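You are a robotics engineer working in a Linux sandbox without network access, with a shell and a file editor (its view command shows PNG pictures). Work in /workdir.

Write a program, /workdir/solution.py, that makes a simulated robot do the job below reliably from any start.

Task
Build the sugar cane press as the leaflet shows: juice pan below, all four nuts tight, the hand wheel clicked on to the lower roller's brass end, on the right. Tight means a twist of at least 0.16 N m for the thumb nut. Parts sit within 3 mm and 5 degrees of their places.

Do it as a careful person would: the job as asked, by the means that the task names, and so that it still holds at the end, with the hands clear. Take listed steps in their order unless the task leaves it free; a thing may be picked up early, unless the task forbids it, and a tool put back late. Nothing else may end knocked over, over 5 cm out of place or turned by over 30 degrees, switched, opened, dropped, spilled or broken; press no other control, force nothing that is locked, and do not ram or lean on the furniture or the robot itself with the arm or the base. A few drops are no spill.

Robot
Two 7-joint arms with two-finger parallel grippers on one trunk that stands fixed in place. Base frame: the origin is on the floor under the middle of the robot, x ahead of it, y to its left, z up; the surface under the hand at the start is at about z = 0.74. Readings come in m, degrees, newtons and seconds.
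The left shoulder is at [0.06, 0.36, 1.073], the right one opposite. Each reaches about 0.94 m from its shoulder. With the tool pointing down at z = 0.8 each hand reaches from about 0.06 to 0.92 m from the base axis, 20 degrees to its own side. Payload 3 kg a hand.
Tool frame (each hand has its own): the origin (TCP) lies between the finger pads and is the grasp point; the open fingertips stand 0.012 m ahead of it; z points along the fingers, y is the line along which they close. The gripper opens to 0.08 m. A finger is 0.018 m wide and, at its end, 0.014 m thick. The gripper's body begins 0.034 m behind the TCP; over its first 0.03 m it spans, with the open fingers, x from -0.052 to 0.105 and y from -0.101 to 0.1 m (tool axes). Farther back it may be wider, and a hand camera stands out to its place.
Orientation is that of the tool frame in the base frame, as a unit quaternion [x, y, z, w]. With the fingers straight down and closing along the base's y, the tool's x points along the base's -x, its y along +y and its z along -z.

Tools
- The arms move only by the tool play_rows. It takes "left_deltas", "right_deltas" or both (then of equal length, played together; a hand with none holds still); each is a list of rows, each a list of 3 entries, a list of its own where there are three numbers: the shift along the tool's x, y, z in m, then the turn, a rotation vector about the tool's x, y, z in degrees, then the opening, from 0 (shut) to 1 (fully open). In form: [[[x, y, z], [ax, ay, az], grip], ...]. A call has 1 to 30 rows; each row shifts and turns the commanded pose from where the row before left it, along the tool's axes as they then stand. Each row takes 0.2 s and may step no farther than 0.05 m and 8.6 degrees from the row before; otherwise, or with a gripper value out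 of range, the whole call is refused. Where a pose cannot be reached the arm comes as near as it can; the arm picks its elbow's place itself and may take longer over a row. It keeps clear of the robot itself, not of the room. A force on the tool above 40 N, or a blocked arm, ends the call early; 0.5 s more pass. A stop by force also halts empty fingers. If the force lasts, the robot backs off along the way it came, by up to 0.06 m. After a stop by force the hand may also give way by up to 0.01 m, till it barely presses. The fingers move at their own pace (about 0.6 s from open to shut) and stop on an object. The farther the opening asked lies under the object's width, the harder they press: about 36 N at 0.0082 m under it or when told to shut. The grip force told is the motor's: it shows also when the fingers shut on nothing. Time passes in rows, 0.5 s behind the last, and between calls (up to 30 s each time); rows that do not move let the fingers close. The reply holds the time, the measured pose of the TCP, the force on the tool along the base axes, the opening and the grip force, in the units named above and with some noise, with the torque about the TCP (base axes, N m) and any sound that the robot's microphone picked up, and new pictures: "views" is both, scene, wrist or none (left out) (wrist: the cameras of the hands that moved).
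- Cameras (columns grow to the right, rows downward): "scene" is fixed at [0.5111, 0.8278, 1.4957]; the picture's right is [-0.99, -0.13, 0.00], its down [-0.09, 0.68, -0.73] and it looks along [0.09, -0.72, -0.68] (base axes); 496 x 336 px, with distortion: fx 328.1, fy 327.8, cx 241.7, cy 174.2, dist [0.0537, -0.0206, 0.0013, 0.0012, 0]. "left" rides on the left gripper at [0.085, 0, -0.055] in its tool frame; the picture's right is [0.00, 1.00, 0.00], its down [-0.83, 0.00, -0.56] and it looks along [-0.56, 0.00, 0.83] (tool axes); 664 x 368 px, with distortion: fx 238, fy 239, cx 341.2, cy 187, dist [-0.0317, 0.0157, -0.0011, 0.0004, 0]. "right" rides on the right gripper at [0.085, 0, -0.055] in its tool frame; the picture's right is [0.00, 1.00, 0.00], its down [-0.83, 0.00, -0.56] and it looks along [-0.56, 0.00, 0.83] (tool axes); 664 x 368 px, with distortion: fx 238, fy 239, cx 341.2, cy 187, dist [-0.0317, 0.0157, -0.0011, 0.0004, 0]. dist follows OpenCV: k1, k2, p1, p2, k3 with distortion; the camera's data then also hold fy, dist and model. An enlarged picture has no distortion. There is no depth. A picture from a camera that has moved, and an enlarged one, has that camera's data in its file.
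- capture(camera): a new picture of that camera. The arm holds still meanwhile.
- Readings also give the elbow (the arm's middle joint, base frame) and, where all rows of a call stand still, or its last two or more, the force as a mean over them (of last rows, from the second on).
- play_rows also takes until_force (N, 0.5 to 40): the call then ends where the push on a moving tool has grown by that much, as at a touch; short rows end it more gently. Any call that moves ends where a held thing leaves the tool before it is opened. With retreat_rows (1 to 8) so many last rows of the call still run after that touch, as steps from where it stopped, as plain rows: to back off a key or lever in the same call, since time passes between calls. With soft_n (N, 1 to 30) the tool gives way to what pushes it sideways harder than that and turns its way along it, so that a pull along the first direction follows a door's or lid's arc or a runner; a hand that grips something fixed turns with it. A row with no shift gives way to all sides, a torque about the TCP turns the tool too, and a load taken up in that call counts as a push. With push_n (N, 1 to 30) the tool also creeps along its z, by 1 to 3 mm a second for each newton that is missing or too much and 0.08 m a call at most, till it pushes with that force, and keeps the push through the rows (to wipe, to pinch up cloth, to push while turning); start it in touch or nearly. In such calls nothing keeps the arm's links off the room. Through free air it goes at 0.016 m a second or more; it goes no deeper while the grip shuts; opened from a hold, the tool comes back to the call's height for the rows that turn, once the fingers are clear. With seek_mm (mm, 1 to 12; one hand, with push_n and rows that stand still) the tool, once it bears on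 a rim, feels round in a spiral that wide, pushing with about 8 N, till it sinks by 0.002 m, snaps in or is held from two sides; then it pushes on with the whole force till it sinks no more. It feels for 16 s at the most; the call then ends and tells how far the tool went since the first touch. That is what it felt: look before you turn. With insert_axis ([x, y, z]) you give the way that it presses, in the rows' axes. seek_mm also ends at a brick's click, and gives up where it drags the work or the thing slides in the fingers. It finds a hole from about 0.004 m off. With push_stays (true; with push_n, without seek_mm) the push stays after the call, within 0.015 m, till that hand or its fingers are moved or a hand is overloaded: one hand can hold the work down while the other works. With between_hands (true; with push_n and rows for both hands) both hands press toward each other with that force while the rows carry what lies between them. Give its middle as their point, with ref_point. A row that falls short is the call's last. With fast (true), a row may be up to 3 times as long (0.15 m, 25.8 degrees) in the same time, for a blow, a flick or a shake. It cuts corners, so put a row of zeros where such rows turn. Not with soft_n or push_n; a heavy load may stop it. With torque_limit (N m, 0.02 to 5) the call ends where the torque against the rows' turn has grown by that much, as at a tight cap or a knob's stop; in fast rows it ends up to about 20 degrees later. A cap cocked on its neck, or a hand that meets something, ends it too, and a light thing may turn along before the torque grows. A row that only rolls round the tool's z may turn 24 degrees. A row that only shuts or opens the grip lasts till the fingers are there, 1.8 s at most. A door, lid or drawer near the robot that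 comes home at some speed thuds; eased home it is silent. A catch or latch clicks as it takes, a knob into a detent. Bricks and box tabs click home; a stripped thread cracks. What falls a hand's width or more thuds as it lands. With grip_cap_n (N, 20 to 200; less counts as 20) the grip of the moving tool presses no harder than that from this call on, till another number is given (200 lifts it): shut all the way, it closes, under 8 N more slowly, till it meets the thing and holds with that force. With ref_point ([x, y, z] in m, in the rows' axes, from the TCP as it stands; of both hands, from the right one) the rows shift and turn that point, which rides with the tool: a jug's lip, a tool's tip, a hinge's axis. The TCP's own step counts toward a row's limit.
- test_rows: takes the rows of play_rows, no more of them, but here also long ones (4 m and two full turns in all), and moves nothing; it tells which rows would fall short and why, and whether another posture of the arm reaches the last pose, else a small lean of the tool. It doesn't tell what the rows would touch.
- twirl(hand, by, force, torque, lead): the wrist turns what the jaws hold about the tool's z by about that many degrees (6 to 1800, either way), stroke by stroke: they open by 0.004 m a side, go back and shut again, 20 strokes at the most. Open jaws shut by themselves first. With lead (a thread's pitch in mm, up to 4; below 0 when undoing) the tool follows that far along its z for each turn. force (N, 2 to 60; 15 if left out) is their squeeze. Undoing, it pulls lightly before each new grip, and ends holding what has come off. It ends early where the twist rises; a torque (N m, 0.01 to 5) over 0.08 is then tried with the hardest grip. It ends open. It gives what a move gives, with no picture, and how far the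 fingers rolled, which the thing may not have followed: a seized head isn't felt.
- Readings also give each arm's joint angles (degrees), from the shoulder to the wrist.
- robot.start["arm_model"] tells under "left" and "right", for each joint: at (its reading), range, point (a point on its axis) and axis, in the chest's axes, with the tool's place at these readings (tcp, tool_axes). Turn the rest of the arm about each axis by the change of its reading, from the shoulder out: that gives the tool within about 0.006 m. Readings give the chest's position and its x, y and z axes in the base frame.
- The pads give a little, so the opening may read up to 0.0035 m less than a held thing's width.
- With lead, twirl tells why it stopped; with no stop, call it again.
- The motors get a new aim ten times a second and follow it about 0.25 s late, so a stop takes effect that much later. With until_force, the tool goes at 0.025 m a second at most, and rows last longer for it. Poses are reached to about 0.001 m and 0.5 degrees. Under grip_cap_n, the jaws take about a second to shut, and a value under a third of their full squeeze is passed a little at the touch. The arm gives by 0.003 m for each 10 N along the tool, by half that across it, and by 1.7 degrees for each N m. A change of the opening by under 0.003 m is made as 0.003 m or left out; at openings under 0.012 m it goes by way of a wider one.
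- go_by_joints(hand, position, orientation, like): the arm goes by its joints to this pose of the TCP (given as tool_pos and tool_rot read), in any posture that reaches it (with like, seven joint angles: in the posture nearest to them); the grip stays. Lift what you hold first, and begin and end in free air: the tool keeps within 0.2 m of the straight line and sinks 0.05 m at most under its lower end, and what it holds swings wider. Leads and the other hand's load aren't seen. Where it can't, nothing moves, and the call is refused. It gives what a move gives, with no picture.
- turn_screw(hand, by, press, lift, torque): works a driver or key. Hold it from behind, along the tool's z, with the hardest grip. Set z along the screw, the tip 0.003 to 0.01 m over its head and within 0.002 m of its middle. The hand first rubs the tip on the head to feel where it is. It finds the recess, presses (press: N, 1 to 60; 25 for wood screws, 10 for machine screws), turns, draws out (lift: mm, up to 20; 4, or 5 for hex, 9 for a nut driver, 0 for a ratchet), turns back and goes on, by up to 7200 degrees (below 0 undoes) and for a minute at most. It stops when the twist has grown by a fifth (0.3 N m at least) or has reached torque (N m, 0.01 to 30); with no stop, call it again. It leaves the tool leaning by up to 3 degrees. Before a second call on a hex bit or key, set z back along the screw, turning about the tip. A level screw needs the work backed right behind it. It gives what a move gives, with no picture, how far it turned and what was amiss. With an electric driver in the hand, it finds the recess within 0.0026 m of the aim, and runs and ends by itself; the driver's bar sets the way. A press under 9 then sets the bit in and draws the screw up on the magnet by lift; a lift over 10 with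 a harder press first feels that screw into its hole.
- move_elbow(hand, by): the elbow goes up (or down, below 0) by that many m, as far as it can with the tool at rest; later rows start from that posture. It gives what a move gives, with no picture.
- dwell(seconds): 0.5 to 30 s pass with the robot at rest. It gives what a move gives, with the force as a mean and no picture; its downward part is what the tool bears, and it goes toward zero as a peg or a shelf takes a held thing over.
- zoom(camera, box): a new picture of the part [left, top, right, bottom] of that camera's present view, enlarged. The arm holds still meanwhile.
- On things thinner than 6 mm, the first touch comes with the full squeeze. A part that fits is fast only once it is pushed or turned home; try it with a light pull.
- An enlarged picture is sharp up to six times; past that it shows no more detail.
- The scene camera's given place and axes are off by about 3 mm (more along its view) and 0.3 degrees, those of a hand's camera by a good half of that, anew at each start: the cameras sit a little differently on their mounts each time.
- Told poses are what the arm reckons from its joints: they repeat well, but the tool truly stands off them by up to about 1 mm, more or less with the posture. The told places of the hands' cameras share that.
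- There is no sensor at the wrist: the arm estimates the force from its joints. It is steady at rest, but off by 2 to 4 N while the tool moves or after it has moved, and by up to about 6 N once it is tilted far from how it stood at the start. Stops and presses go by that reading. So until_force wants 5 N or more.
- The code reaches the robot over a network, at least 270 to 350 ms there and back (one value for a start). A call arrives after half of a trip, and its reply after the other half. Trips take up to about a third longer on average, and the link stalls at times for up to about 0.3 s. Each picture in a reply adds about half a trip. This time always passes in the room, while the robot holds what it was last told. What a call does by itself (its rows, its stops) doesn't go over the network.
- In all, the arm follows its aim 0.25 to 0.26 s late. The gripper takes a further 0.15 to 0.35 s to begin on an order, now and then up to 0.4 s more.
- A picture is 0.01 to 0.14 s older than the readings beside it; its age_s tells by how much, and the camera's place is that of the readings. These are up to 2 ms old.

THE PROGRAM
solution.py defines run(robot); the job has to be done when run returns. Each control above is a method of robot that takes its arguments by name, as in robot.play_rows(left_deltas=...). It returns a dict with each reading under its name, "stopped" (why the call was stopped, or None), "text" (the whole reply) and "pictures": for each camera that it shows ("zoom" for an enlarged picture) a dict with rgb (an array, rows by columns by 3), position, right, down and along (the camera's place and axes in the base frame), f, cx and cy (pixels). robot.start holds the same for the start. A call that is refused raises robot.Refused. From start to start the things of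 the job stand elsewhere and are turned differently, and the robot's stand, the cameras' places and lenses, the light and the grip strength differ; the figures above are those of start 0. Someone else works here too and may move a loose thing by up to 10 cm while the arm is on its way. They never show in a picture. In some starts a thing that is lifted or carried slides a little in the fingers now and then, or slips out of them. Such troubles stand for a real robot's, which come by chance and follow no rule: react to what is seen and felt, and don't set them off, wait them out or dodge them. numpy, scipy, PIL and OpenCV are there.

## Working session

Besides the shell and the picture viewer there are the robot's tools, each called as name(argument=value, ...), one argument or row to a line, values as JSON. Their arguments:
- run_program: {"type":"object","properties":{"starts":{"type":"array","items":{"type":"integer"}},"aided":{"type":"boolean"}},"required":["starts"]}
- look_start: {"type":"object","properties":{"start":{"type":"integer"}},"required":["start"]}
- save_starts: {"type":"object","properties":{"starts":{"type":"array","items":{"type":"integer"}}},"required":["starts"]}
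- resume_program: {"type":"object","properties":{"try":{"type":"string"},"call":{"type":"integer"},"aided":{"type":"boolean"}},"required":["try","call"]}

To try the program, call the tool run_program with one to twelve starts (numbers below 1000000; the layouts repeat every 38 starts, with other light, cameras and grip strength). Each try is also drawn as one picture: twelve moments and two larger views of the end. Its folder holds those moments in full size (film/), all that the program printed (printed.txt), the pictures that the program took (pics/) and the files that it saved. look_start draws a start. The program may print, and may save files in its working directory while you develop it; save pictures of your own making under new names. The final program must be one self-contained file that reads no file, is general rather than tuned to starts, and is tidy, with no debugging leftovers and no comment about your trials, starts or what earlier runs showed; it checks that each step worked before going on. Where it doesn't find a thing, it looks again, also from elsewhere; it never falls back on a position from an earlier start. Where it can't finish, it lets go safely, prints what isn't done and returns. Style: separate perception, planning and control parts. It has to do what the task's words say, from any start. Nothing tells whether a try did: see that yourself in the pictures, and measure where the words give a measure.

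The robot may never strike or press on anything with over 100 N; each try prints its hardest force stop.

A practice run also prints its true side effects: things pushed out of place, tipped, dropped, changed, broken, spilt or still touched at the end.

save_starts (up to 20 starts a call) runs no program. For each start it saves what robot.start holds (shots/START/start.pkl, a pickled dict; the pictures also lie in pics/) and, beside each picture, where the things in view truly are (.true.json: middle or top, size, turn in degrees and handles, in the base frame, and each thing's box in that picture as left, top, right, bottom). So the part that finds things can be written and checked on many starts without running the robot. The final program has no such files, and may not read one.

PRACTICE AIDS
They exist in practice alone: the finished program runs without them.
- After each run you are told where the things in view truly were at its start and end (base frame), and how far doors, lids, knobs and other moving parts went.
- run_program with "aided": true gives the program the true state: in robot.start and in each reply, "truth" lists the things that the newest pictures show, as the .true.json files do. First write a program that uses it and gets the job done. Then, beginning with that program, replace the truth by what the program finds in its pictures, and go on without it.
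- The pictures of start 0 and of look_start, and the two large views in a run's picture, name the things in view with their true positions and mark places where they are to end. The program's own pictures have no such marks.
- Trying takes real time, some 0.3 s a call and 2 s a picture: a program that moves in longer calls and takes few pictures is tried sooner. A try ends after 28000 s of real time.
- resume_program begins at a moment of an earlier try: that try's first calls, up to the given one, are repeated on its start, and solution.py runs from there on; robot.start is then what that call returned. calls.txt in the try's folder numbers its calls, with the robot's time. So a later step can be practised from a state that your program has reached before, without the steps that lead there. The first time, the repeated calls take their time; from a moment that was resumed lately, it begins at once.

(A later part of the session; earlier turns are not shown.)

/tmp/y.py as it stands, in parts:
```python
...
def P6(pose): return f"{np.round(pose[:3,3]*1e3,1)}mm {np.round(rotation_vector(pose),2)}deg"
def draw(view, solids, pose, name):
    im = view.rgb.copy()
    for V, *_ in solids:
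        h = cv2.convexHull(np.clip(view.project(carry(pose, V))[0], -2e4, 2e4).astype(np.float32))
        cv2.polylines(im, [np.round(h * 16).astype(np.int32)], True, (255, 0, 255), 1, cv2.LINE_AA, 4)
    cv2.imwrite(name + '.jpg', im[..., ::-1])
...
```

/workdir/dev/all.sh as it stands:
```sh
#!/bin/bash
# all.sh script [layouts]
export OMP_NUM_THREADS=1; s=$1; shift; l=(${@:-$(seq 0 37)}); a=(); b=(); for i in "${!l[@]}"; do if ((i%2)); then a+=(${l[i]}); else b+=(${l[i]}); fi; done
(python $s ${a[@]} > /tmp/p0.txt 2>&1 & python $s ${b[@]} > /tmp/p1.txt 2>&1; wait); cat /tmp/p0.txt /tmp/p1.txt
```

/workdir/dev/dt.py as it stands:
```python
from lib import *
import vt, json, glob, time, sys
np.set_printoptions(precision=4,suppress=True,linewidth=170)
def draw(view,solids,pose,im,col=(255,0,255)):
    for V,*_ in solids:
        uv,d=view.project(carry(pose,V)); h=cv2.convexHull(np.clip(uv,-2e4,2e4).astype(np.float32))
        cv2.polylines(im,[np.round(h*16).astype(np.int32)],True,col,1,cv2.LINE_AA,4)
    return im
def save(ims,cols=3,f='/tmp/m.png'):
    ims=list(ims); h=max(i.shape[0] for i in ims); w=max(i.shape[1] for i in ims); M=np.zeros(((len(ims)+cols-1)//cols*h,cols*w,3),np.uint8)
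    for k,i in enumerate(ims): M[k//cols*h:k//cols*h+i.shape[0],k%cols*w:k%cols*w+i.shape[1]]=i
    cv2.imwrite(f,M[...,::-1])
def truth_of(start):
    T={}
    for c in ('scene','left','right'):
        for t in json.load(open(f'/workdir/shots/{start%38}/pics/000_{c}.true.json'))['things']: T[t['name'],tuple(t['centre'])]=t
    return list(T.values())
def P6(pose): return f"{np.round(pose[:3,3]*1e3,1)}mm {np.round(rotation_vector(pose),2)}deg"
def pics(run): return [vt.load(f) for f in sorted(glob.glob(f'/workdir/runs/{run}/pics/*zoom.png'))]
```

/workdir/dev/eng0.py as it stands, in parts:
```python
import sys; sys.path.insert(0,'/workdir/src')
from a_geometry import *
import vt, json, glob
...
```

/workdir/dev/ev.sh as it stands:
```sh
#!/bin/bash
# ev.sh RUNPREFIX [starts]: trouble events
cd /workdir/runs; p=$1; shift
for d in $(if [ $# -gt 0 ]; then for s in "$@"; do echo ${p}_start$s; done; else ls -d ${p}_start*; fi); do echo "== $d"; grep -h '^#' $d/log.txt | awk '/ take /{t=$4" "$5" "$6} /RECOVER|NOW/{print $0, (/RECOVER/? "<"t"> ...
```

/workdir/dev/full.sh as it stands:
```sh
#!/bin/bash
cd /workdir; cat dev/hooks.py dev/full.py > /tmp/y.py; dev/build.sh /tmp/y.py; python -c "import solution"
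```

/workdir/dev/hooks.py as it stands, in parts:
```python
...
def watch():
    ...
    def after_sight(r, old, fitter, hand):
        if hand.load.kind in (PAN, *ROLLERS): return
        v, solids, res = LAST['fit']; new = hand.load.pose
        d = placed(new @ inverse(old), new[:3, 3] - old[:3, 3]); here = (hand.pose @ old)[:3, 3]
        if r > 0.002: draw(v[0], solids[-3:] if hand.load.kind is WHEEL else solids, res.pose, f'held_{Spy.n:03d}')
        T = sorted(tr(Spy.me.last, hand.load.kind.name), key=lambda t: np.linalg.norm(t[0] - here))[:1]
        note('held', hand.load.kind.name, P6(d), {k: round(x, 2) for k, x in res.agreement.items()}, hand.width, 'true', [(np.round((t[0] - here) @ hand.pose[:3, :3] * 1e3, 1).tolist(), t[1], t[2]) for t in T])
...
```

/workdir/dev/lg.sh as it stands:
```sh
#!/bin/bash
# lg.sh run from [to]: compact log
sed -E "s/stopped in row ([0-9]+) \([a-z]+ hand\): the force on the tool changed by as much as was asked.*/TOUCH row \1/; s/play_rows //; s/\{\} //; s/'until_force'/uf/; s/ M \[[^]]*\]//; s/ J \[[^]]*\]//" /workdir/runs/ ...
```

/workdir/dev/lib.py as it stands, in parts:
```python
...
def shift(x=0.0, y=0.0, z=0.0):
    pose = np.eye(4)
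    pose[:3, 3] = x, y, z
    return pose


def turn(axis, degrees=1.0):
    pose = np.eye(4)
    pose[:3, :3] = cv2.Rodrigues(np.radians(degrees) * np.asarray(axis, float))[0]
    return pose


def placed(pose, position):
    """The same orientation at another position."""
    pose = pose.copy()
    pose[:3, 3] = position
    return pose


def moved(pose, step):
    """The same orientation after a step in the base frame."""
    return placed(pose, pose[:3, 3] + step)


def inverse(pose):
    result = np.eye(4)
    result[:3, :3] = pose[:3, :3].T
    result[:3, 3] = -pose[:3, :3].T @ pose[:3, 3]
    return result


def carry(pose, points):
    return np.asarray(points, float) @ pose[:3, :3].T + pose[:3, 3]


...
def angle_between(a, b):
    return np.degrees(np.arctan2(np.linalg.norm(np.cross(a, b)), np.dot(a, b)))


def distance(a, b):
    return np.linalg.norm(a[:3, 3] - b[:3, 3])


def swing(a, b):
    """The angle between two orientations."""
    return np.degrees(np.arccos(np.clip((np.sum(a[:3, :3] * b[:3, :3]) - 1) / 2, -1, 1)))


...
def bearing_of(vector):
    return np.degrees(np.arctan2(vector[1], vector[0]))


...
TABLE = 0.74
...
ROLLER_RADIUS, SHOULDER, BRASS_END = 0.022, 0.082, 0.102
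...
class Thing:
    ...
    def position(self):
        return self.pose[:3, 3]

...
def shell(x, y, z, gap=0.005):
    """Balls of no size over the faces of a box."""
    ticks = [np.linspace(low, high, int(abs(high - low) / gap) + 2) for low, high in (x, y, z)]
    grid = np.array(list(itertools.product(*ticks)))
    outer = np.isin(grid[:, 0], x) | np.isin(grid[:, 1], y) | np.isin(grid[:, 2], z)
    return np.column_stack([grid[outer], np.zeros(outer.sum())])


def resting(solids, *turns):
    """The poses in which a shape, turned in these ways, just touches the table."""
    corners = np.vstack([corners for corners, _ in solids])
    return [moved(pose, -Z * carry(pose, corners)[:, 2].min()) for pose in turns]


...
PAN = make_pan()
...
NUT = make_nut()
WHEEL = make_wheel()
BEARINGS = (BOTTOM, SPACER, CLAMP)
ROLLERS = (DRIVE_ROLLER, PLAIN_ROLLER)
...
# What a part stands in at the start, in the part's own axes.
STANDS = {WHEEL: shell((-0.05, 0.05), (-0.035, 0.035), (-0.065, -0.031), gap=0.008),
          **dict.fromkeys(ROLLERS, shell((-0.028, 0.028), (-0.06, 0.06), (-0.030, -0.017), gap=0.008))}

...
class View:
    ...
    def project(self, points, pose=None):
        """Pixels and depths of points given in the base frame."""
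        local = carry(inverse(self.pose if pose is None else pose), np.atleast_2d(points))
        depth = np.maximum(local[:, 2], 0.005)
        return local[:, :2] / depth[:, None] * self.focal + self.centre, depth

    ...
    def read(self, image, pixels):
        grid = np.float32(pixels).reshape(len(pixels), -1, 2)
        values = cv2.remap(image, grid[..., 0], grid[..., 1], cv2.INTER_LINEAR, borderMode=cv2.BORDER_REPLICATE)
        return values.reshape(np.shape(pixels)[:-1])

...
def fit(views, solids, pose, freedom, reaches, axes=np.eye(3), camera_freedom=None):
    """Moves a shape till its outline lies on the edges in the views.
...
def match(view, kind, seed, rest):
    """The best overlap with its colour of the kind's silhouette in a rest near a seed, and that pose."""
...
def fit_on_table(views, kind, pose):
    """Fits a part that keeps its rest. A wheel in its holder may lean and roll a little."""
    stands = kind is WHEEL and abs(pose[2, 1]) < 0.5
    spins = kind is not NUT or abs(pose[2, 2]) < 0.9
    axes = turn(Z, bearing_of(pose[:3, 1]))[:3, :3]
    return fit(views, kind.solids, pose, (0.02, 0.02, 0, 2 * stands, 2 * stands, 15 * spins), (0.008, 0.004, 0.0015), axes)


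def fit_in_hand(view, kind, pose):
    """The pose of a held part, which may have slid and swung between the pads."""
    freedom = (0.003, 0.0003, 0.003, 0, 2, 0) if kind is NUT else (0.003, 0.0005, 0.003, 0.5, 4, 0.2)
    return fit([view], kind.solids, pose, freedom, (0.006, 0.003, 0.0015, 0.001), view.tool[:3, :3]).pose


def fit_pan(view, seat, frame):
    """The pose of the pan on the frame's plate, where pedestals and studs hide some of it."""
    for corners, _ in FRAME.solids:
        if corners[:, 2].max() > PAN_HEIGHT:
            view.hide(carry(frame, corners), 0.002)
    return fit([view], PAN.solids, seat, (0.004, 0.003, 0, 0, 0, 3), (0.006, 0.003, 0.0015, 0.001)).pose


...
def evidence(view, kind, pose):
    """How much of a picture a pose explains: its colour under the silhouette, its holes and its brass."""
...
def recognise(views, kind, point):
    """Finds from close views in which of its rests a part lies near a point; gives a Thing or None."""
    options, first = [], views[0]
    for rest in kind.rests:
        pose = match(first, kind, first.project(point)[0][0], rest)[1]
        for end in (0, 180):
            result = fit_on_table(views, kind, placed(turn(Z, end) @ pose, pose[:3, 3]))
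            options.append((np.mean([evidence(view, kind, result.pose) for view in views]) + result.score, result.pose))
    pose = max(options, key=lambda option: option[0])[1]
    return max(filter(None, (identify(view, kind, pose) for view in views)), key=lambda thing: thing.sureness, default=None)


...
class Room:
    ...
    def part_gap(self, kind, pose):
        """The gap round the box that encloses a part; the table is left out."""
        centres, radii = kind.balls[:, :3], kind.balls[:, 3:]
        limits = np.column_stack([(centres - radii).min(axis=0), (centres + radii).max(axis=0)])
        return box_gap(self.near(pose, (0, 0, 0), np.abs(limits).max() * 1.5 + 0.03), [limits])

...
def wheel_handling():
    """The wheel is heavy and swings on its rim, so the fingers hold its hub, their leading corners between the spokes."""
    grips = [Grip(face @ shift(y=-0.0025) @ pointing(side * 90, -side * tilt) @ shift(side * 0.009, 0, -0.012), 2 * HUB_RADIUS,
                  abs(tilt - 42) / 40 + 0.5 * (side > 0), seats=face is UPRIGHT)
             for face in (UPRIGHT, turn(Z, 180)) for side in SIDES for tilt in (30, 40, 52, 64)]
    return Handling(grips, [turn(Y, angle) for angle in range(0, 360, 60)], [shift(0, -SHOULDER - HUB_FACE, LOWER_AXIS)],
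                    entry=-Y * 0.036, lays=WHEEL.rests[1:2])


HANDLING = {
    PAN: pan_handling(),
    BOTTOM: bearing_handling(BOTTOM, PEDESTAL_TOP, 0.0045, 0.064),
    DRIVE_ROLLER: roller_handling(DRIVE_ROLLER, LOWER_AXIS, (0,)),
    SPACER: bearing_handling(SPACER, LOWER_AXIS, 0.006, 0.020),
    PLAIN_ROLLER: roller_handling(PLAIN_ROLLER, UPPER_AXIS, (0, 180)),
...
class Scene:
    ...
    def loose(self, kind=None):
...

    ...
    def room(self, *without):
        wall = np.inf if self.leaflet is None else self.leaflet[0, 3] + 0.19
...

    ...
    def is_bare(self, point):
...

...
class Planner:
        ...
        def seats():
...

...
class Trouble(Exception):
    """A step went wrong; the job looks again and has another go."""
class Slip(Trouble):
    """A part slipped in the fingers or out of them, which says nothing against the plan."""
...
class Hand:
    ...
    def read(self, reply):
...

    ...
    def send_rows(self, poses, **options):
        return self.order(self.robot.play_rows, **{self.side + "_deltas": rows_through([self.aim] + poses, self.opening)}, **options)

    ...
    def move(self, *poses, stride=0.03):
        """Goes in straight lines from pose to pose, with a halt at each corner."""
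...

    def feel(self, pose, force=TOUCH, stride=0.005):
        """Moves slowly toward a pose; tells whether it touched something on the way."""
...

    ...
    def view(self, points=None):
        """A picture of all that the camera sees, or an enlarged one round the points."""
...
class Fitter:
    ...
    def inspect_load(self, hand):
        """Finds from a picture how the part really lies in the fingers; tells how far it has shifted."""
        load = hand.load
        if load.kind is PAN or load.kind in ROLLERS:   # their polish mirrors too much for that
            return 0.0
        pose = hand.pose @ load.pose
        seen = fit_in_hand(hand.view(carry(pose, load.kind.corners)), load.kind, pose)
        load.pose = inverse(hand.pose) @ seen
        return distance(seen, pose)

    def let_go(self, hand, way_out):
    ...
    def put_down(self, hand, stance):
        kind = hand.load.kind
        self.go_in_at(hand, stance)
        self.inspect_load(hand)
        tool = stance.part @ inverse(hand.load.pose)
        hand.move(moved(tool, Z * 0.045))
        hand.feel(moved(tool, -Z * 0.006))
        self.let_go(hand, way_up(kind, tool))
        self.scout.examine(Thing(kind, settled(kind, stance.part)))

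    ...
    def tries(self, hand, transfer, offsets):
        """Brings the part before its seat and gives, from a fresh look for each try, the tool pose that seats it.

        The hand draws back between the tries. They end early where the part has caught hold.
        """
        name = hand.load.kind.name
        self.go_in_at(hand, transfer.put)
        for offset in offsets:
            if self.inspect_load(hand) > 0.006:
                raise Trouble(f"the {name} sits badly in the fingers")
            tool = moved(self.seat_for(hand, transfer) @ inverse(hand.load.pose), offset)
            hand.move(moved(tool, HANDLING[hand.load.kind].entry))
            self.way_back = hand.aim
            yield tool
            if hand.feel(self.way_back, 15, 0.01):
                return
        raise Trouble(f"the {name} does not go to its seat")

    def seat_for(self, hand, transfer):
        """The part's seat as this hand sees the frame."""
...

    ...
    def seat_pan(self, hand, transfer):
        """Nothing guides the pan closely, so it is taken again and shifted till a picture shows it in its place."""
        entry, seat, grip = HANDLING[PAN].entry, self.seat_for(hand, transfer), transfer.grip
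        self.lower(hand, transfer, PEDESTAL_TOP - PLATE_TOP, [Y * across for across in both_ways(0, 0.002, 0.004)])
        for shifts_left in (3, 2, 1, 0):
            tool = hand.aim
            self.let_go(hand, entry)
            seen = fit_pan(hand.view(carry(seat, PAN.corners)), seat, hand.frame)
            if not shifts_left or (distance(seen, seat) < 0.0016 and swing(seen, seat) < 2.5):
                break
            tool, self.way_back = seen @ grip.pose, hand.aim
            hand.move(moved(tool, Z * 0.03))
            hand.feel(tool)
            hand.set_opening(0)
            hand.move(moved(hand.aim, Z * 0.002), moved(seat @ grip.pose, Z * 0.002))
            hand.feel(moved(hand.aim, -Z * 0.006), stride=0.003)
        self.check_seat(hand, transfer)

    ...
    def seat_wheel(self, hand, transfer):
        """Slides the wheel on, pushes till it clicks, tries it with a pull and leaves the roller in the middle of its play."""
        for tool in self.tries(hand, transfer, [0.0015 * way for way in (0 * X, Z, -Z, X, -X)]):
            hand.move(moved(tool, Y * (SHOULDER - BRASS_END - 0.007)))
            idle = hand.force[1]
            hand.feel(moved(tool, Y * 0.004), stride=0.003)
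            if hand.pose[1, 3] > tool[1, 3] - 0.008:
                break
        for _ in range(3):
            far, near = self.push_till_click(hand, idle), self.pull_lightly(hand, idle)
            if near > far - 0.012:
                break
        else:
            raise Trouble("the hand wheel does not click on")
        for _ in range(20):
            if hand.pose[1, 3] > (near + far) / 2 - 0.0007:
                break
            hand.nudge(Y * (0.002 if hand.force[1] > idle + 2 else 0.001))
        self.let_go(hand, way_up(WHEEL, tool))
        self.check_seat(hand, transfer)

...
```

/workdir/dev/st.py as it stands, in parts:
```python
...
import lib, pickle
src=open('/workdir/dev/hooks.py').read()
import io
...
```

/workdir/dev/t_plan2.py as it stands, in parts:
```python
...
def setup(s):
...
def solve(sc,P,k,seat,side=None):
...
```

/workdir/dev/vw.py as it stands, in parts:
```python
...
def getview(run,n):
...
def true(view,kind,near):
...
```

```bash
cd /workdir; grep -h "^# [0-9]* held" runs/033_start4[15]/log.txt | grep -v wheel | sed -E 's/^# //; s/ held//; s/ bearing//' | cut -c1-150; grep -h "^# [0-9]* pan\|^# [0-9]* cal" runs/033_start4[15]/log.txt | cut -c1-230
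```

```text
72 spacer [-0.8  0.9  0.2]mm [ 0.54 -0.3   0.14]deg {'blue': 0.73, 'hole': 1.0} 0.0198 true [([-0.5, 0.8, -0.0], -120.0, 0)]
114 bottom [-1.3 -0.2  1.1]mm [-0.2   0.07  0.  ]deg {'hole': 1.0, 'white': 0.74} 0.0198 true [([-0.3, -0.6, 0.3], 90.0, 0)]
132 bottom [-1.   0.4  0.1]mm [-0.26  0.06  0.06]deg {'hole': 1.0, 'white': 0.86} 0.0198 true [([-0.4, 0.3, -0.6], -90.0, 0)]
165 spacer [-0.7 -0.5  0.6]mm [-0.55  0.05 -0.1 ]deg {'blue': 1.0, 'hole': 1.0} 0.0198 true [([-1.2, 0.8, -0.4], -89.0, 1)]
182 spacer [-1.9  0.6  0.3]mm [ 0.47 -0.41 -0.2 ]deg {'blue': 1.0, 'hole': 1.0} 0.0198 true [([-0.6, -0.5, -0.5], 90.0, 1)]
215 clamp [-0.4 -0.2  0.7]mm [ 0.29 -0.25 -0.11]deg {'black': 0.85, 'hole': 1.0} 0.0198 true [([0.6, -0.3, -0.3], -90.0, 0)]
231 clamp [-0.9  0.4  2.8]mm [-0.01  2.65 -0.03]deg {'black': 0.74, 'hole': 1.0} 0.0198 true [([0.4, 0.0, 2.1], -90.0, 3)]
247 thumb nut [-1.   0.2  1.5]mm [0.   0.37 0.  ]deg {'brass': 1.0, 'hole': 1.0} 0.027 true [([0.3, 0.1, 0.6], -125.0, 0)]
268 thumb nut [-1.  -0.2  3.3]mm [ 0.    0.36 -0.  ]deg {'brass': 1.0, 'hole': 1.0} 0.0255 true [([0.2, 0.3, 2.6], -23.0, 0)]
289 thumb nut [-1.1  0.3  0.7]mm [-0.   -0.19 -0.  ]deg {'brass': 1.0, 'hole': 1.0} 0.0255 true [([-0.2, -0.6, 0.1], -158.0, 0)]
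310 thumb nut [-0.7 -0.3  0.7]mm [ 0.    0.55 -0.  ]deg {'brass': 1.0, 'hole': 1.0} 0.027 true [([-0.2, 0.2, -0.4], 173.0, 0)]
95 bottom [-1.7 -0.5  1.1]mm [-0.05 -0.59 -0.01]deg {'hole': 1.0, 'white': 0.84} 0.0195 true [([-1.2, -0.5, 0.7], -90.0, 0)]
112 bottom [ 0.7 -0.   0.9]mm [0.   0.04 0.09]deg {'hole': 1.0, 'white': 0.99} 0.0196 true [([0.4, -0.5, 0.3], 90.0, 0)]
136 bottom [-1.2 -0.7  1. ]mm [-0.15 -0.65 -0.06]deg {'hole': 1.0, 'white': 0.82} 0.0195 true [([-0.2, -0.1, -0.4], 90.0, 0)]
167 spacer [-1.3  0.6  0.5]mm [-0.07 -0.42  0.14]deg {'blue': 1.0, 'hole': 1.0} 0.0199 true [([-1.8, 0.8, -0.4], 89.0, 0)]
183 spacer [-0.9  0.4  1.2]mm [ 0.06  0.9  -0.08]deg {'blue': 0.98} 0.0199 true [([-0.9, 0.6, 0.3], 90.0, 0)]
214 clamp [-1.   0.3  1.3]mm [-0.14 -0.14  0.  ]deg {'black': 0.98, 'hole': 1.0} 0.0197 true [([-1.5, 0.7, 0.2], -90.0, 0)]
230 clamp [-0.4 -0.2  0.8]mm [-0.02 -0.09  0.01]deg {'black': 1.0, 'hole': 1.0} 0.0197 true [([-0.7, 0.4, 0.2], -90.0, 0)]
246 thumb nut [-1.8  0.5  0.8]mm [ 0.   0.3 -0. ]deg {'brass': 1.0, 'hole': 1.0} 0.0267 true [([-1.1, 0.5, -0.7], -148.0, 1)]
267 thumb nut [-1.7  0.4  1.5]mm [0.   0.52 0.  ]deg {'brass': 1.0, 'hole': 1.0} 0.0255 true [([-0.5, 0.9, 0.2], 113.0, 0)]
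288 thumb nut [-1.2 -0.6  0.5]mm [-0.    0.17  0.  ]deg {'brass': 1.0, 'hole': 1.0} 0.0269 true [([-0.6, -0.4, 0.1], 125.0, 0)]
309 thumb nut [-1.8 -0.1  1.6]mm [ 0.  -0.8 -0. ]deg {'brass': 1.0, 'hole': 1.0} 0.027 true [([-0.5, -0.7, 1.1], 98.0, 0)]
# 17 cal left [1.8 1.8 0.7]mm [-0.3   0.02  0.13]deg [656.8  89.5 740. ]mm [0.   0.   0.04]deg {'green': 0.8898847631241997, 'grey': 0.9638009049773756}
# 37 cal right [-2.4 -0.1 -2.7]mm [0.01 0.04 0.18]deg [656.3  89.1 740. ]mm [ 0.    0.   -0.07]deg {'green': 0.8814504881450488, 'grey': 0.8930921052631579}
# 100 pan [-1.2 -0.   0. ]mm [ 0.    0.   -0.26]deg
# 17 cal left [-1.6  0.7  1.6]mm [ 0.13 -0.16  0.18]deg [656.4 139.9 740. ]mm [ 0.    0.   -0.35]deg {'green': 0.8766066838046273, 'grey': 0.9444444444444444}
# 37 cal right [-0.3 -0.7 -0.9]mm [ 0.05 -0.43  0.49]deg [656.8 139.4 740. ]mm [ 0.    0.   -0.28]deg {'green': 0.8367626886145405, 'grey': 0.8269525267993875}
# 58 pan [-2.3 -0.4  0. ]mm [ 0.    0.   -0.81]deg
# 66 pan [-2.4 -1.1  0. ]mm [ 0.    0.   -0.62]deg
# 74 pan [-2.5 -1.8  0. ]mm [ 0.    0.   -1.14]deg
# 82 pan [-2.7 -0.8  0. ]mm [ 0.    0.   -0.63]deg
```

```bash
cd /workdir/dev; cat > /tmp/t2.py <<'E'
import sys; sys.path.insert(0,'/workdir/dev')
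from vw import *
R='033_start45'
def lean_rests(): return [placed(turn(X,a),(0,0,0.0062+0.0523*np.cos(np.radians(a)))) for a in (30,-30,55,-55)]
for ns in ((366,369),(375,378),(388,391),(394,397)):
    views=[getview(R,n) for n in ns]; point=np.array([0.665,-0.0173,0.8045]); first=views[0]; out=[]
    for rest in WHEEL.rests+lean_rests():
        pose=match(first,WHEEL,first.project(point)[0][0],rest)[1]
        for end in (0,180):
          for roll in (0,30):
            p=placed(turn(Z,end)@pose,pose[:3,3])@turn(Y,roll)
            r=fit(views,WHEEL.solids,p,(0.02,0.02,0.02,15,15,15),(0.016,0.008,0.004,0.0015))
            out.append((round(np.mean([evidence(v,WHEEL,r.pose) for v in views]),2),round(r.score,2),r.pose[:3,3].round(3).tolist(),round(angle_between(Z,r.pose[:3,1])),round(bearing_of(r.pose[:3,1]))))
    out.sort(key=lambda o:-o[0]-o[1]); print(ns,true(first,WHEEL,point)); [print('  ',o) for o in out[:5]]
E
time OMP_NUM_THREADS=1 python /tmp/t2.py
```

```text
(366, 369) ([0.666, -0.026, 0.792], -78.0, 57)
   (np.float64(2.7), 0.51, [0.664, -0.025, 0.792], 124, 103)
   (np.float64(2.69), 0.5, [0.664, -0.025, 0.792], 124, 103)
   (np.float64(2.5), 0.48, [0.664, -0.025, 0.792], 124, 102)
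   (np.float64(2.18), 0.5, [0.665, -0.025, 0.792], 124, 103)
   (np.float64(1.05), 0.1, [0.664, -0.018, 0.786], 64, -87)
(375, 378) ([0.666, -0.026, 0.792], -78.0, 57)
   (np.float64(2.6), 0.58, [0.663, -0.026, 0.79], 124, 103)
   (np.float64(2.57), 0.55, [0.664, -0.025, 0.792], 124, 103)
   (np.float64(2.44), 0.54, [0.663, -0.026, 0.789], 124, 103)
   (np.float64(2.19), 0.52, [0.664, -0.025, 0.792], 124, 103)
   (np.float64(1.02), 0.11, [0.678, -0.023, 0.793], 58, -88)
(388, 391) ([0.666, -0.026, 0.792], -78.0, 57)
   (np.float64(2.53), 0.58, [0.664, -0.025, 0.793], 123, 102)
   (np.float64(2.53), 0.57, [0.664, -0.025, 0.793], 123, 102)
   (np.float64(2.29), 0.51, [0.664, -0.025, 0.793], 123, 102)
   (np.float64(2.07), 0.5, [0.664, -0.025, 0.793], 123, 102)
   (np.float64(2.03), 0.36, [0.664, -0.025, 0.793], 57, -78)
(394, 397) ([0.666, -0.026, 0.792], -78.0, 57)
   (np.float64(2.57), 0.5, [0.664, -0.025, 0.792], 124, 102)
   (np.float64(2.56), 0.5, [0.662, -0.026, 0.789], 124, 104)
   (np.float64(2.16), 0.49, [0.665, -0.025, 0.792], 124, 102)
   (np.float64(1.95), 0.25, [0.66, -0.027, 0.784], 124, 107)
   (np.float64(1.18), 0.1, [0.668, -0.03, 0.781], 51, -79)
real	0m22.575s
user	0m22.474s
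sys	0m0.108s
```

```bash
cd /workdir/dev; cat > /tmp/t3.py <<'E'
import sys; sys.path.insert(0,'/workdir/dev')
from vw import *
ims=[]
for R,n,fr in (('033_start45',58,(0.6568,0.1394)),('033_start45',82,(0.6568,0.1394)),('033_start41',100,(0.6563,0.0891))):
    v=getview(R,n); frame=shift(*fr,TABLE); seat=frame@HANDLING[PAN].seats[0]
    p=fit_pan(v,seat,frame); print(P6(inverse(seat)@p),true(v,PAN,seat[:3,3]),v.pose[:3,3],v.pose[:3,2])
    ims.append(draw(v,PAN.solids,p,v.rgb.copy()))
save(ims,2)
E
OMP_NUM_THREADS=1 python /tmp/t3.py; W=150 ./lg.sh 033_start45 46 66
```

```text
[-2.3 -0.4  0. ]mm [ 0.    0.   -1.08]deg ([0.657, 0.139, 0.767], -91.0, 0) [0.5821 0.0549 1.0198] [ 0.0107  0.5604 -0.8281]
[-2.6 -0.8  0. ]mm [ 0.    0.   -0.91]deg ([0.656, 0.139, 0.767], -91.0, 0) [0.5817 0.0541 1.0185] [ 0.011   0.56   -0.8284]
[-1.2 -0.   0. ]mm [ 0.    0.   -0.33]deg ([0.657, 0.09, 0.767], 90.0, 0) [0.5853 0.0017 1.0207] [ 0.0019  0.5626 -0.8268]
47 92.1 right 2 [0.6247, -0.2333, 0.8072] F [-0.9, 0.6, 0.8] w 0.0137 0.1  
48 95.1 right 10 {uf: 7.0} [0.625, -0.2331, 0.762] F [-1.0, 0.9, 0.8] w 0.0137 0.1  
49 96.5 right 1 [0.6251, -0.2331, 0.7621] F [-0.6, 2.0, 1.5] w 0.0028 35.8  
50 98.2 right 4 [0.6244, -0.2338, 0.8375] F [-0.5, 0.7, -1.0] w 0.0028 36.3  
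52 103.2 right 17 [0.5822, 0.1394, 0.963] F [-0.2, 0.2, -0.6] w 0.0028 36.4  
53 104.3 right 1 [0.5829, 0.1398, 0.9637] F [-0.2, 0.2, -0.9] w 0.0028 36.2  
54 106.2 right 5 [0.5827, 0.1403, 0.8387] F [-0.7, 0.1, -0.6] w 0.0028 36.0  
55 110.3 right 15 {uf: 7.0} [0.5829, 0.1405, 0.7744] F [-0.5, 1.5, 0.9] w 0.0028 36.3 TOUCH row 15
56 112.1 right 1 [0.5829, 0.1405, 0.7744] F [-0.7, 1.5, 0.9] w 0.0096 0.0  
57 114.4 right 7 [0.5829, 0.1403, 0.9644] F [0.1, 1.4, -1.1] w 0.0096 0.1  
# 58 pan [-2.3 -0.4  0. ]mm [ 0.    0.   -0.81]deg
59 117.2 right 6 [0.5806, 0.1401, 0.8044] F [-0.9, 0.9, 1.2] w 0.0096 0.0  
60 119.5 right 7 {uf: 7.0} [0.5806, 0.14, 0.774] F [-0.9, 0.8, 0.4] w 0.0096 0.0  
61 120.8 right 1 [0.581, 0.14, 0.7741] F [1.0, 0.9, -0.1] w 0.0028 35.8  
62 122.3 right 3 [0.5828, 0.1394, 0.7749] F [-0.5, 0.8, -0.8] w 0.0028 36.0  
63 124.2 right 3 {uf: 7.0} [0.5835, 0.1397, 0.7743] F [-1.1, 0.7, 0.1] w 0.0028 36.1 TOUCH row 3
64 126.0 right 1 [0.5824, 0.1393, 0.7741] F [-0.5, 0.7, 0.2] w 0.0096 0.0  
65 128.3 right 7 [0.5828, 0.1397, 0.9633] F [-0.2, 1.7, 0.4] w 0.0096 0.0  
# 66 pan [-2.4 -1.1  0. ]mm [ 0.    0.   -0.62]deg
```

View /tmp/m.png

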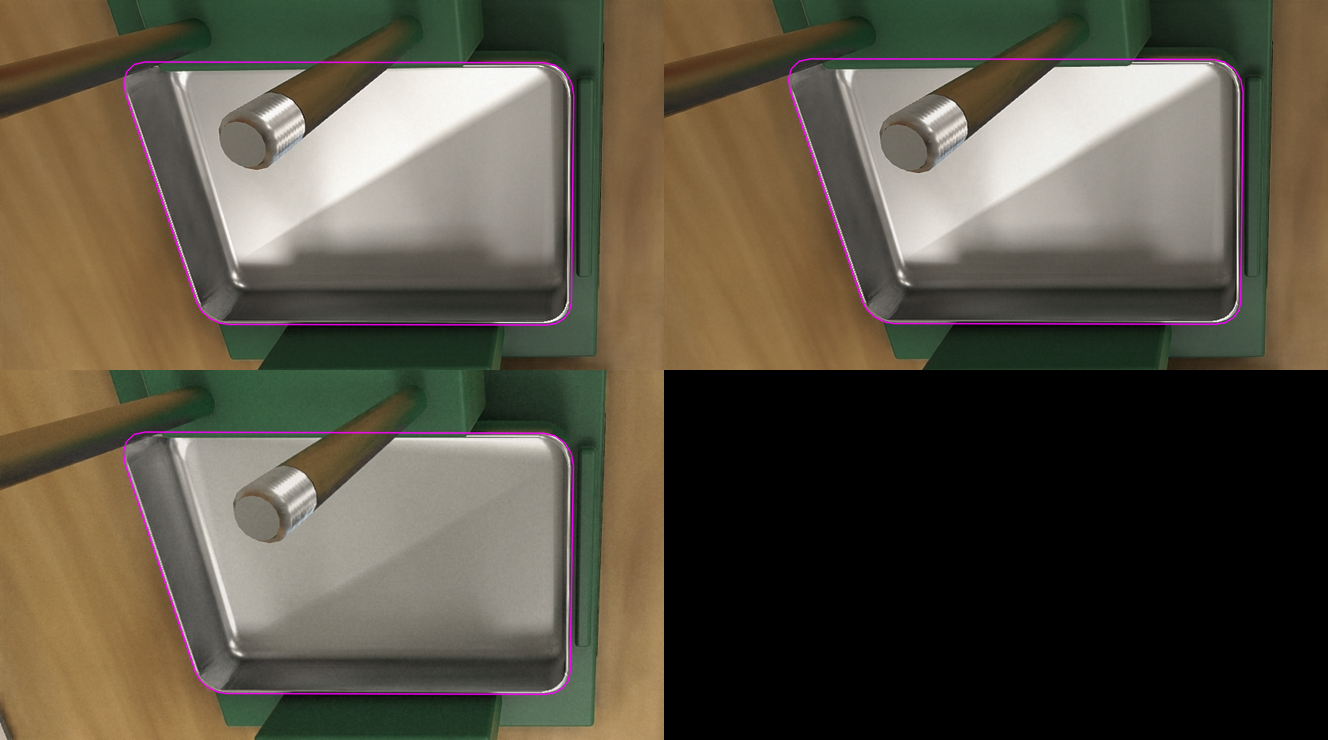

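```bash
cd /workdir; for d in runs/030_start* runs/033_start41; do grep -B2 "RECOVER.*slip" $d/log.txt | grep -v "^--" | sed -E 's/ F \[[^]]*\] M \[[^]]*\]//; s/ J \[[^]]*\]//; s/play_rows //' | cut -c1-150 | sed "s|^|${d##*start} |"; done | head -70
```

```text
41 51 119.8 left 1 {} [0.5521, 0.0951, 0.7838] w 0.0198 41.4  
41 52 121.6 left 4 {} [0.5524, 0.0954, 0.8574] w 0.0 32.5 stopped in row 4 (left hand): the held thing left the tool; the commanded pose is now the measu
41 # 52 RECOVER the spacer bearing slipped
```

```bash
cd /workdir; for d in runs/030_start*; do grep -B1 "left the tool" $d/log.txt | grep -v "^--" | grep -v "^#" | sed -E 's/ F \[[^]]*\] M \[[^]]*\]//; s/ J \[[^]]*\]//; s/play_rows //; s/\([a-z]+ hand\).*//' | cut -c1-110 | sed "s|^|${d##*start} |"; done | head -50; W=200 dev/ev.sh 030 | grep -i "NOW\|==" | cut -c1-150 | head -40
```

```text
103 334 763.3 left 24 {} [0.6747, 0.0096, 0.9685] w 0.0 30.3 stopped in row 5 
105 51 96.0 right 4 {} [0.6883, -0.3373, 0.8367] w 0.0029 27.9  
105 53 97.9 right 14 {} [0.6887, -0.3369, 0.9633] w 0.0 21.1 stopped in row 5 
105 68 120.7 right 4 {} [0.6323, -0.3272, 0.8301] w 0.0 21.5 stopped in row 4 
105 100 178.5 right 4 {} [0.4714, 0.1162, 0.8189] w 0.0 22.3 stopped in row 4 
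105 120 215.1 left 4 {} [0.4619, 0.0746, 0.8325] w 0.0 20.7 stopped in row 4 
105 208 387.6 left 4 {} [0.774, 0.1011, 0.8576] w 0.02 28.0  
105 210 392.1 left 15 {} [0.5069, 0.1809, 0.8905] w 0.0 19.1 stopped in row 15 
111 181 313.4 left 4 {} [0.8252, 0.2203, 0.8295] w 0.0 30.8 stopped in row 4 
111 252 756.8 left 4 {} [0.492, -0.0725, 0.83] w 0.0 28.6 stopped in row 4 
111 330 1194.4 right 4 {} [0.4939, -0.4244, 0.8211] w 0.0 31.0 stopped in row 4 
111 386 1284.1 right 4 {} [0.4912, -0.4212, 0.8286] w 0.0 31.0 stopped in row 4 
45 190 356.3 left 4 {} [0.4935, 0.0926, 0.8346] w 0.0 26.6 stopped in row 4 
45 295 1032.2 left 4 {} [0.5598, -0.2704, 0.8317] w 0.0 27.9 stopped in row 4 
99 303 879.3 left 30 {} [0.532, 0.4237, 1.0639] w 0.0255 35.3  
99 304 881.5 left 12 {} [0.5193, 0.4666, 1.0642] w 0.0 27.9 stopped in row 8 
== 030_start101
== 030_start103
265 NOW thumb nut [([0.687, -0.122, 0.923], -3, 0), ([0.466, -0.195, 0.748], 8, 0), ([0.687, 0.002, 0.996], 22, 0), ([0.49, -0.386, 0.748], -120, 0)] 
332 NOW thumb nut [([0.687, -0.122, 0.923], -3, 0), ([0.687, 0.002, 0.93], 22, 0), ([0.399, 0.44, 0.748], -21, 0), ([0.49, -0.386, 0.748], -120, 0)] [
338 NOW thumb nut [([0.687, -0.122, 0.923], -3, 0), ([0.687, 0.002, 0.93], -1, 0), ([0.399, 0.44, 0.748], -21, 0), ([0.49, -0.386, 0.748], -120, 0)] [
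410 NOW thumb nut [([0.687, -0.122, 0.923], -3, 0), ([0.687, 0.002, 0.93], -37, 0), ([0.399, 0.44, 0.748], -21, 0), ([0.686, -0.002, 1.011], -89, 0)] 
475 NOW thumb nut [([0.687, -0.122, 0.923], -3, 0), ([0.687, 0.002, 0.93], -42, 0), ([0.683, 0.003, 1.007], -67, 0), ([0.39, -0.512, 1.089], -44, 0)] 
== 030_start105
57 NOW juice pan [([0.704, -0.342, 0.755], -102, 0)] [([0.704, -0.342, 0.755], -102, 0)] 
72 NOW juice pan [([0.703, -0.342, 0.755], -101, 0)] [([0.703, -0.342, 0.755], -101, 0)] 
104 NOW bottom bearing [([0.469, 0.109, 0.751], -13, 0), ([0.535, 0.074, 0.751], -12, 0)] [([0.469, 0.109, 0.751], -13, 0), ([0.535, 0.074, 0.751], -1
124 NOW bottom bearing [([0.469, 0.103, 0.751], -7, 0), ([0.535, 0.074, 0.751], -12, 0)] [([0.469, 0.103, 0.751], -7, 0), ([0.535, 0.074, 0.751], -12,
214 NOW spacer bearing [([0.425, 0.181, 0.75], 156, 90)] [([0.425, 0.181, 0.75], 156, 90)] 
== 030_start107
== 030_start111
185 NOW clamp bearing [([0.656, -0.072, 0.898], 90, 0), ([0.816, 0.186, 0.756], 166, 0)] [([0.656, -0.072, 0.898], 90, 0), ([0.816, 0.186, 0.756], 166
256 NOW thumb nut [([0.448, -0.089, 0.748], 41, 180), ([0.687, -0.072, 0.923], 77, 0), ([0.687, 0.052, 0.923], 111, 0), ([0.493, -0.424, 0.748], -25, 
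334 NOW thumb nut [([0.626, -0.072, 0.922], -4, 180), ([0.687, -0.072, 0.923], 77, 0), ([0.687, 0.052, 0.923], 111, 0), ([0.492, -0.422, 0.748], -25, 
390 NOW thumb nut [([0.626, -0.072, 0.922], -4, 180), ([0.498, -0.379, 0.748], -3, 180)] [([0.626, -0.072, 0.922], -4, 180), ([0.498, -0.379, 0.748], 
464 NOW thumb nut [([0.627, -0.073, 0.922], -11, 180), ([0.687, -0.072, 0.923], 77, 0), ([0.687, 0.052, 0.923], 111, 0), ([0.62, -0.073, 1.003], 23, 1
== 030_start112
267 NOW thumb nut [([0.688, -0.097, 0.748], -42, 0), ([0.677, 0.028, 0.996], 68, 0), ([0.737, 0.028, 0.923], 101, 0), ([0.737, 0.152, 0.923], -144, 0)
341 NOW thumb nut [([0.677, 0.028, 0.997], -68, 0), ([0.369, -0.459, 0.748], 65, 180), ([0.737, 0.028, 0.923], 101, 0), ([0.737, 0.152, 0.923], -144, 
350 NOW thumb nut [([0.608, -0.242, 1.117], 110, 24), ([0.369, -0.459, 0.748], 65, 180), ([0.737, 0.028, 0.923], 101, 0), ([0.737, 0.152, 0.923], -144
359 NOW thumb nut [([0.608, -0.241, 1.118], 110, 24), ([0.369, -0.459, 0.748], 65, 180), ([0.737, 0.028, 0.923], 101, 0), ([0.737, 0.152, 0.923], -144
368 NOW thumb nut [([0.609, -0.241, 1.117], 110, 24), ([0.369, -0.459, 0.748], 65, 180), ([0.737, 0.028, 0.923], 101, 0), ([0.737, 0.152, 0.923], -144
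377 NOW thumb nut [([0.608, -0.241, 1.118], 110, 24), ([0.369, -0.459, 0.748], 65, 180), ([0.737, 0.028, 0.923], 101, 0), ([0.737, 0.152, 0.923], -144
386 NOW thumb nut [([0.608, -0.241, 1.117], 110, 24), ([0.369, -0.459, 0.748], 65, 180), ([0.737, 0.028, 0.923], 101, 0), ([0.737, 0.152, 0.923], -144
395 NOW thumb nut [([0.608, -0.241, 1.117], 110, 24), ([0.369, -0.459, 0.748], 65, 180), ([0.737, 0.028, 0.923], 101, 0), ([0.737, 0.152, 0.923], -144
== 030_start45
194 NOW clamp bearing [([0.474, 0.208, 0.756], -105, 0), ([0.489, 0.096, 0.756], -118, 0)] [([0.474, 0.208, 0.756], -105, 0), ([0.489, 0.096, 0.756], 
299 NOW thumb nut [([0.687, 0.078, 0.923], 112, 0), ([0.627, 0.078, 0.923], 130, 0), ([0.687, 0.202, 0.923], -146, 0), ([0.559, -0.269, 0.748], -25, 0
332 NOW thumb nut [([0.687, 0.078, 0.923], 112, 0), ([0.627, 0.078, 0.923], 130, 0), ([0.687, 0.202, 0.923], -146, 0), ([0.627, 0.202, 0.996], 22, 0)]
== 030_start81
== 030_start91
== 030_start92
== 030_start95
== 030_start99
298 NOW thumb nut [([0.637, 0.078, 0.923], 23, 0), ([0.456, -0.132, 0.748], 99, 0), ([0.637, 0.202, 0.923], 24, 0), ([0.577, 0.078, 0.996], 113, 0)] [
308 NOW thumb nut [([0.637, 0.078, 0.923], 23, 0), ([0.456, -0.132, 0.748], 99, 0), ([0.637, 0.202, 0.923], 24, 0), ([0.816, 0.691, 0.753], -46, 90)] 
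```

```bash
cd /workdir; cat > /tmp/ed.py <<'E'
def sub(f, a, b, n=1):
    f='/workdir/src/'+{'a':'a_geometry','b':'b_parts','c':'c_perception','d':'d_planning','e':'e_control','f':'f_job'}[f]+'.py'
    s=open(f).read(); assert s.count(a)==n, (s.count(a), a[:60]); open(f,'w').write(s.replace(a,b))
E
python - <<'E'
import sys; sys.path.insert(0,'/tmp')
from ed import sub
sub('b','''STANDS = {WHEEL: shell((-0.05, 0.05), (-0.035, 0.035), (-0.065, -0.031), gap=0.008),
''','''STANDS = {WHEEL: np.vstack([shell((-0.05, 0.05), (-0.033, 0.037), (-0.065, -0.058), gap=0.008),
                            shell((-0.05, 0.05), (-0.017, 0.021), (-0.058, -0.031), gap=0.008)]),
''')
sub('d','''                    entry=-Y * 0.036, lays''','''                    entry=Z * 0.02 - Y * 0.034, lays''')
sub('c','''    """The pose of a held part, which may have slid and swung between the pads."""
    freedom = (0.003, 0.0003, 0.003, 0, 2, 0) if kind is NUT else (0.003, 0.0005, 0.003, 0.5, 4, 0.2)
    return fit([view], kind.solids, pose, freedom, (0.006, 0.003, 0.0015, 0.001), view.tool[:3, :3]).pose
''','''    """The pose of a held part, which may have slid and swung between the pads."""
    freedom = (0.003, 0.0003, 0.003, 0, 2, 0) if kind is NUT else (0.003, 0.0005, 0.003, 0.5, 4, 0.2)
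    pivot, results = placed(view.tool, (view.tool if kind in BEARINGS else pose)[:3, 3]), []
    for angle in (0, -12, 12, -25, 25, -40, 40):
        start = pivot @ turn(Y, angle) @ inverse(pivot) @ pose
        result = fit([view], kind.solids, start, freedom, (0.006, 0.003, 0.0015, 0.001), view.tool[:3, :3])
        results.append((result.agreement.get(kind.shade, 0) - abs(angle) / 200, result.pose))
        if results[-1][0] > 0.55:
            break
    return max(results, key=lambda result: result[0])[1]
''')
sub('c','''    """Finds from close views in which of its rests a part lies near a point; gives a Thing or None."""
    options, first = [], views[0]
    for rest in kind.rests:
        pose = match(first, kind, first.project(point)[0][0], rest)[1]
        for end in (0, 180):
            result = fit_on_table(views, kind, placed(turn(Z, end) @ pose, pose[:3, 3]))
            options.append((np.mean([evidence(view, kind, result.pose) for view in views]) + result.score, result.pose))
    pose = max(options, key=lambda option: option[0])[1]
''','''    """Finds from close views how a part lies near a point: in one of its rests, or leaning. Gives a Thing or None."""
    options, first = [], views[0]
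    leans = resting(kind.solids, *(turn(X, angle) for angle in (30, -30, 55, -55))) if kind is WHEEL else []
    for index, rest in enumerate(kind.rests + leans):
        pose = match(first, kind, first.project(point)[0][0], rest)[1]
        for end in (0, 180):
            start = placed(turn(Z, end) @ pose, pose[:3, 3])
            if index < len(kind.rests):
                options.append((fit_on_table(views, kind, start), 0))
            if len(views) > 1:
                options.append((fit(views, kind.solids, start, (0.02,) * 3 + (15,) * 3, (0.016, 0.008, 0.004, 0.0015)), 0.3))
    pose = max(options, key=lambda option: np.mean([evidence(view, kind, option[0].pose) for view in views])
               + option[0].score - option[1])[0].pose
''')
sub('f','''        """Finds from a picture how the part really lies in the fingers; tells how far it has shifted."""
        load = hand.load
        if load.kind is PAN or load.kind in ROLLERS:   # their polish mirrors too much for that
            return 0.0
        pose = hand.pose @ load.pose
        seen = fit_in_hand(hand.view(carry(pose, load.kind.corners)), load.kind, pose)
        load.pose = inverse(hand.pose) @ seen
        return distance(seen, pose)
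''','''        """Finds from a picture how the part really lies in the fingers."""
        load = hand.load
        if load.kind not in (PAN, *ROLLERS):   # their polish mirrors too much for that
            pose = hand.pose @ load.pose
            load.pose = inverse(hand.pose) @ fit_in_hand(hand.view(carry(pose, load.kind.corners)), load.kind, pose)

    def tool_for(self, hand, part, stance):
        """The tool pose that puts the held part at a pose, from a fresh look; it may not be far from the planned one."""
        self.inspect_load(hand)
        tool = part @ inverse(hand.load.pose)
        if distance(tool, stance.tool) > 0.009 or swing(tool, stance.tool) > 10:
            raise Slip(f"the {hand.load.kind.name} has shifted in the fingers")
        return tool
''')
sub('f','''        self.inspect_load(hand)
        tool = stance.part @ inverse(hand.load.pose)
        hand.move(moved(tool, Z * 0.045))''','''        tool = self.tool_for(hand, stance.part, stance)
        hand.move(moved(tool, Z * 0.045))''')
sub('f','''            if self.inspect_load(hand) > 0.006:
                raise Trouble(f"the {name} sits badly in the fingers")
            tool = moved(self.seat_for(hand, transfer) @ inverse(hand.load.pose), offset)
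''','''            tool = moved(self.tool_for(hand, self.seat_for(hand, transfer), transfer.put), offset)
''')
sub('f','''            if not shifts_left or (distance(seen, seat) < 0.0016 and swing(seen, seat) < 2.5):
''','''            miss = np.abs((seen - seat)[:3, 3] @ tool[:3, :3])   # along their closing line, the fingers know better
            if not shifts_left or (np.all(miss < (0.0016, 0.004, 0.0016)) and swing(seen, seat) < 2.5):
''')
sub('f','''            hand.move(moved(tool, Y * (SHOULDER - BRASS_END - 0.007)))
            idle = hand.force[1]
            hand.feel(moved(tool, Y * 0.004), stride=0.003)
            if hand.pose[1, 3] > tool[1, 3] - 0.008:
                break
''','''            before_tip = moved(tool, Y * (SHOULDER - BRASS_END - 0.007))
            hand.move(before_tip)
            idle = hand.force[1]
            hand.feel(moved(tool, Y * 0.004), stride=0.003)
            if hand.pose[1, 3] > tool[1, 3] - 0.008:
                break
            hand.move(before_tip, stride=0.005)
''')
s=open('/workdir/dev/hooks.py').read()
s=s.replace("if r > 0.002: draw","if distance(new, old) > 0.003 or swing(new, old) > 4: draw")
open('/workdir/dev/hooks.py','w').write(s)
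E
dev/full.sh; cat > dev/t_turn.py <<'E'
from t_plan2 import *
# topple each kind in turn, where it lies, and plan back
rng=np.random.default_rng(int(sys.argv[1]))
for s in map(int,sys.argv[1:]):
    sc,P=setup(s); line=f'{s:2d} '; t0=time.time()
    for k,H in HANDLING.items():
        for i,seat in enumerate(H.seats):
            t=sc.loose(k)[0]
            if i==len(H.seats)-1:
              for j,rest in list(enumerate(k.rests))[1:]:
                keep={u:u.pose for u in sc.things}; room=sc.room(t)
                for _ in range(200):
                    p=shift(*(t.position[:2]+rng.normal(0,0.04,2)),TABLE)@turn(Z,rng.uniform(0,360))@rest
                    if room.part_gap(k,p)>0.004 and sc.is_bare(p[:3,3]): break
                t.pose=p; t1=time.time(); m,l=solve(sc,P,k,seat); line+=f'{k.name[:3]}{j}:{l}{"" if m else "FAIL"+str(p[:2,3].round(2))}({time.time()-t1:.0f}) '
                for u in keep: u.pose=keep[u]
            t.pose=sc.frame@seat; t.seated=True
    print(line,round(time.time()-t0),flush=True)
E
cd dev; timeout 560 ./all.sh t_turn.py 3 7 15 19
```

```text
(no output)
```

```bash
cd /workdir/dev; pkill -f t_turn.py; sed -i "s/; line+=f'{k.name\[:3\]}{j}:\(.*\) '$/; print(s,f'{k.name[:3]}{j}:\1',flush=True)/" t_turn.py; grep -n "print" t_turn.py | cut -c1-220; export OMP_NUM_THREADS=1; (timeout 400 python t_turn.py 3 > /tmp/p0.txt 2>&1 & timeout 400 python t_turn.py 15 > /tmp/p1.txt 2>&1; wait); cat /tmp/p0.txt /tmp/p1.txt
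```

```text
15:                t.pose=p; t1=time.time(); m,l=solve(sc,P,k,seat); print(s,f'{k.name[:3]}{j}:{l}{"" if m else "FAIL"+str(p[:2,3].round(2))}({time.time()-t1:.0f})',flush=True)
18:    print(line,round(time.time()-t0),flush=True)
3 bot1:[bot>l90][bot>l0](34)
3 bot2:(1)
3 bot3:[dri>l0][bot>l90](52)
3 dri1:(0)
3 spa1:[spa>l90](29)
3 spa2:(1)
3 pla1:(1)
3 cla1:[cla>r90](36)
3 cla2:(1)
3 cla3:[cla>r90](18)
3 thu1:FAIL[ 0.54 -0.24](42)
3 thu2:FAIL[ 0.57 -0.22](13)
3 thu3:(0)
3 han1:(0)
3 han2:FAIL[ 0.68 -0.23](3)
 3  231
15 bot1:[bot>l90](19)
15 bot2:(2)
15 bot3:[bot>l90](15)
15 dri1:(1)
15 spa1:[spa>r90](52)
15 spa2:(2)
15 pla1:(0)
15 cla1:[cla>l90](19)
15 cla2:(1)
15 cla3:[cla>l90](18)
15 thu1:FAIL[ 0.49 -0.25](49)
15 thu2:FAIL[ 0.4  -0.23](12)
15 thu3:(0)
15 han1:FAIL[ 0.67 -0.11](1)
15 han2:FAIL[ 0.73 -0.11](1)
15  191
```

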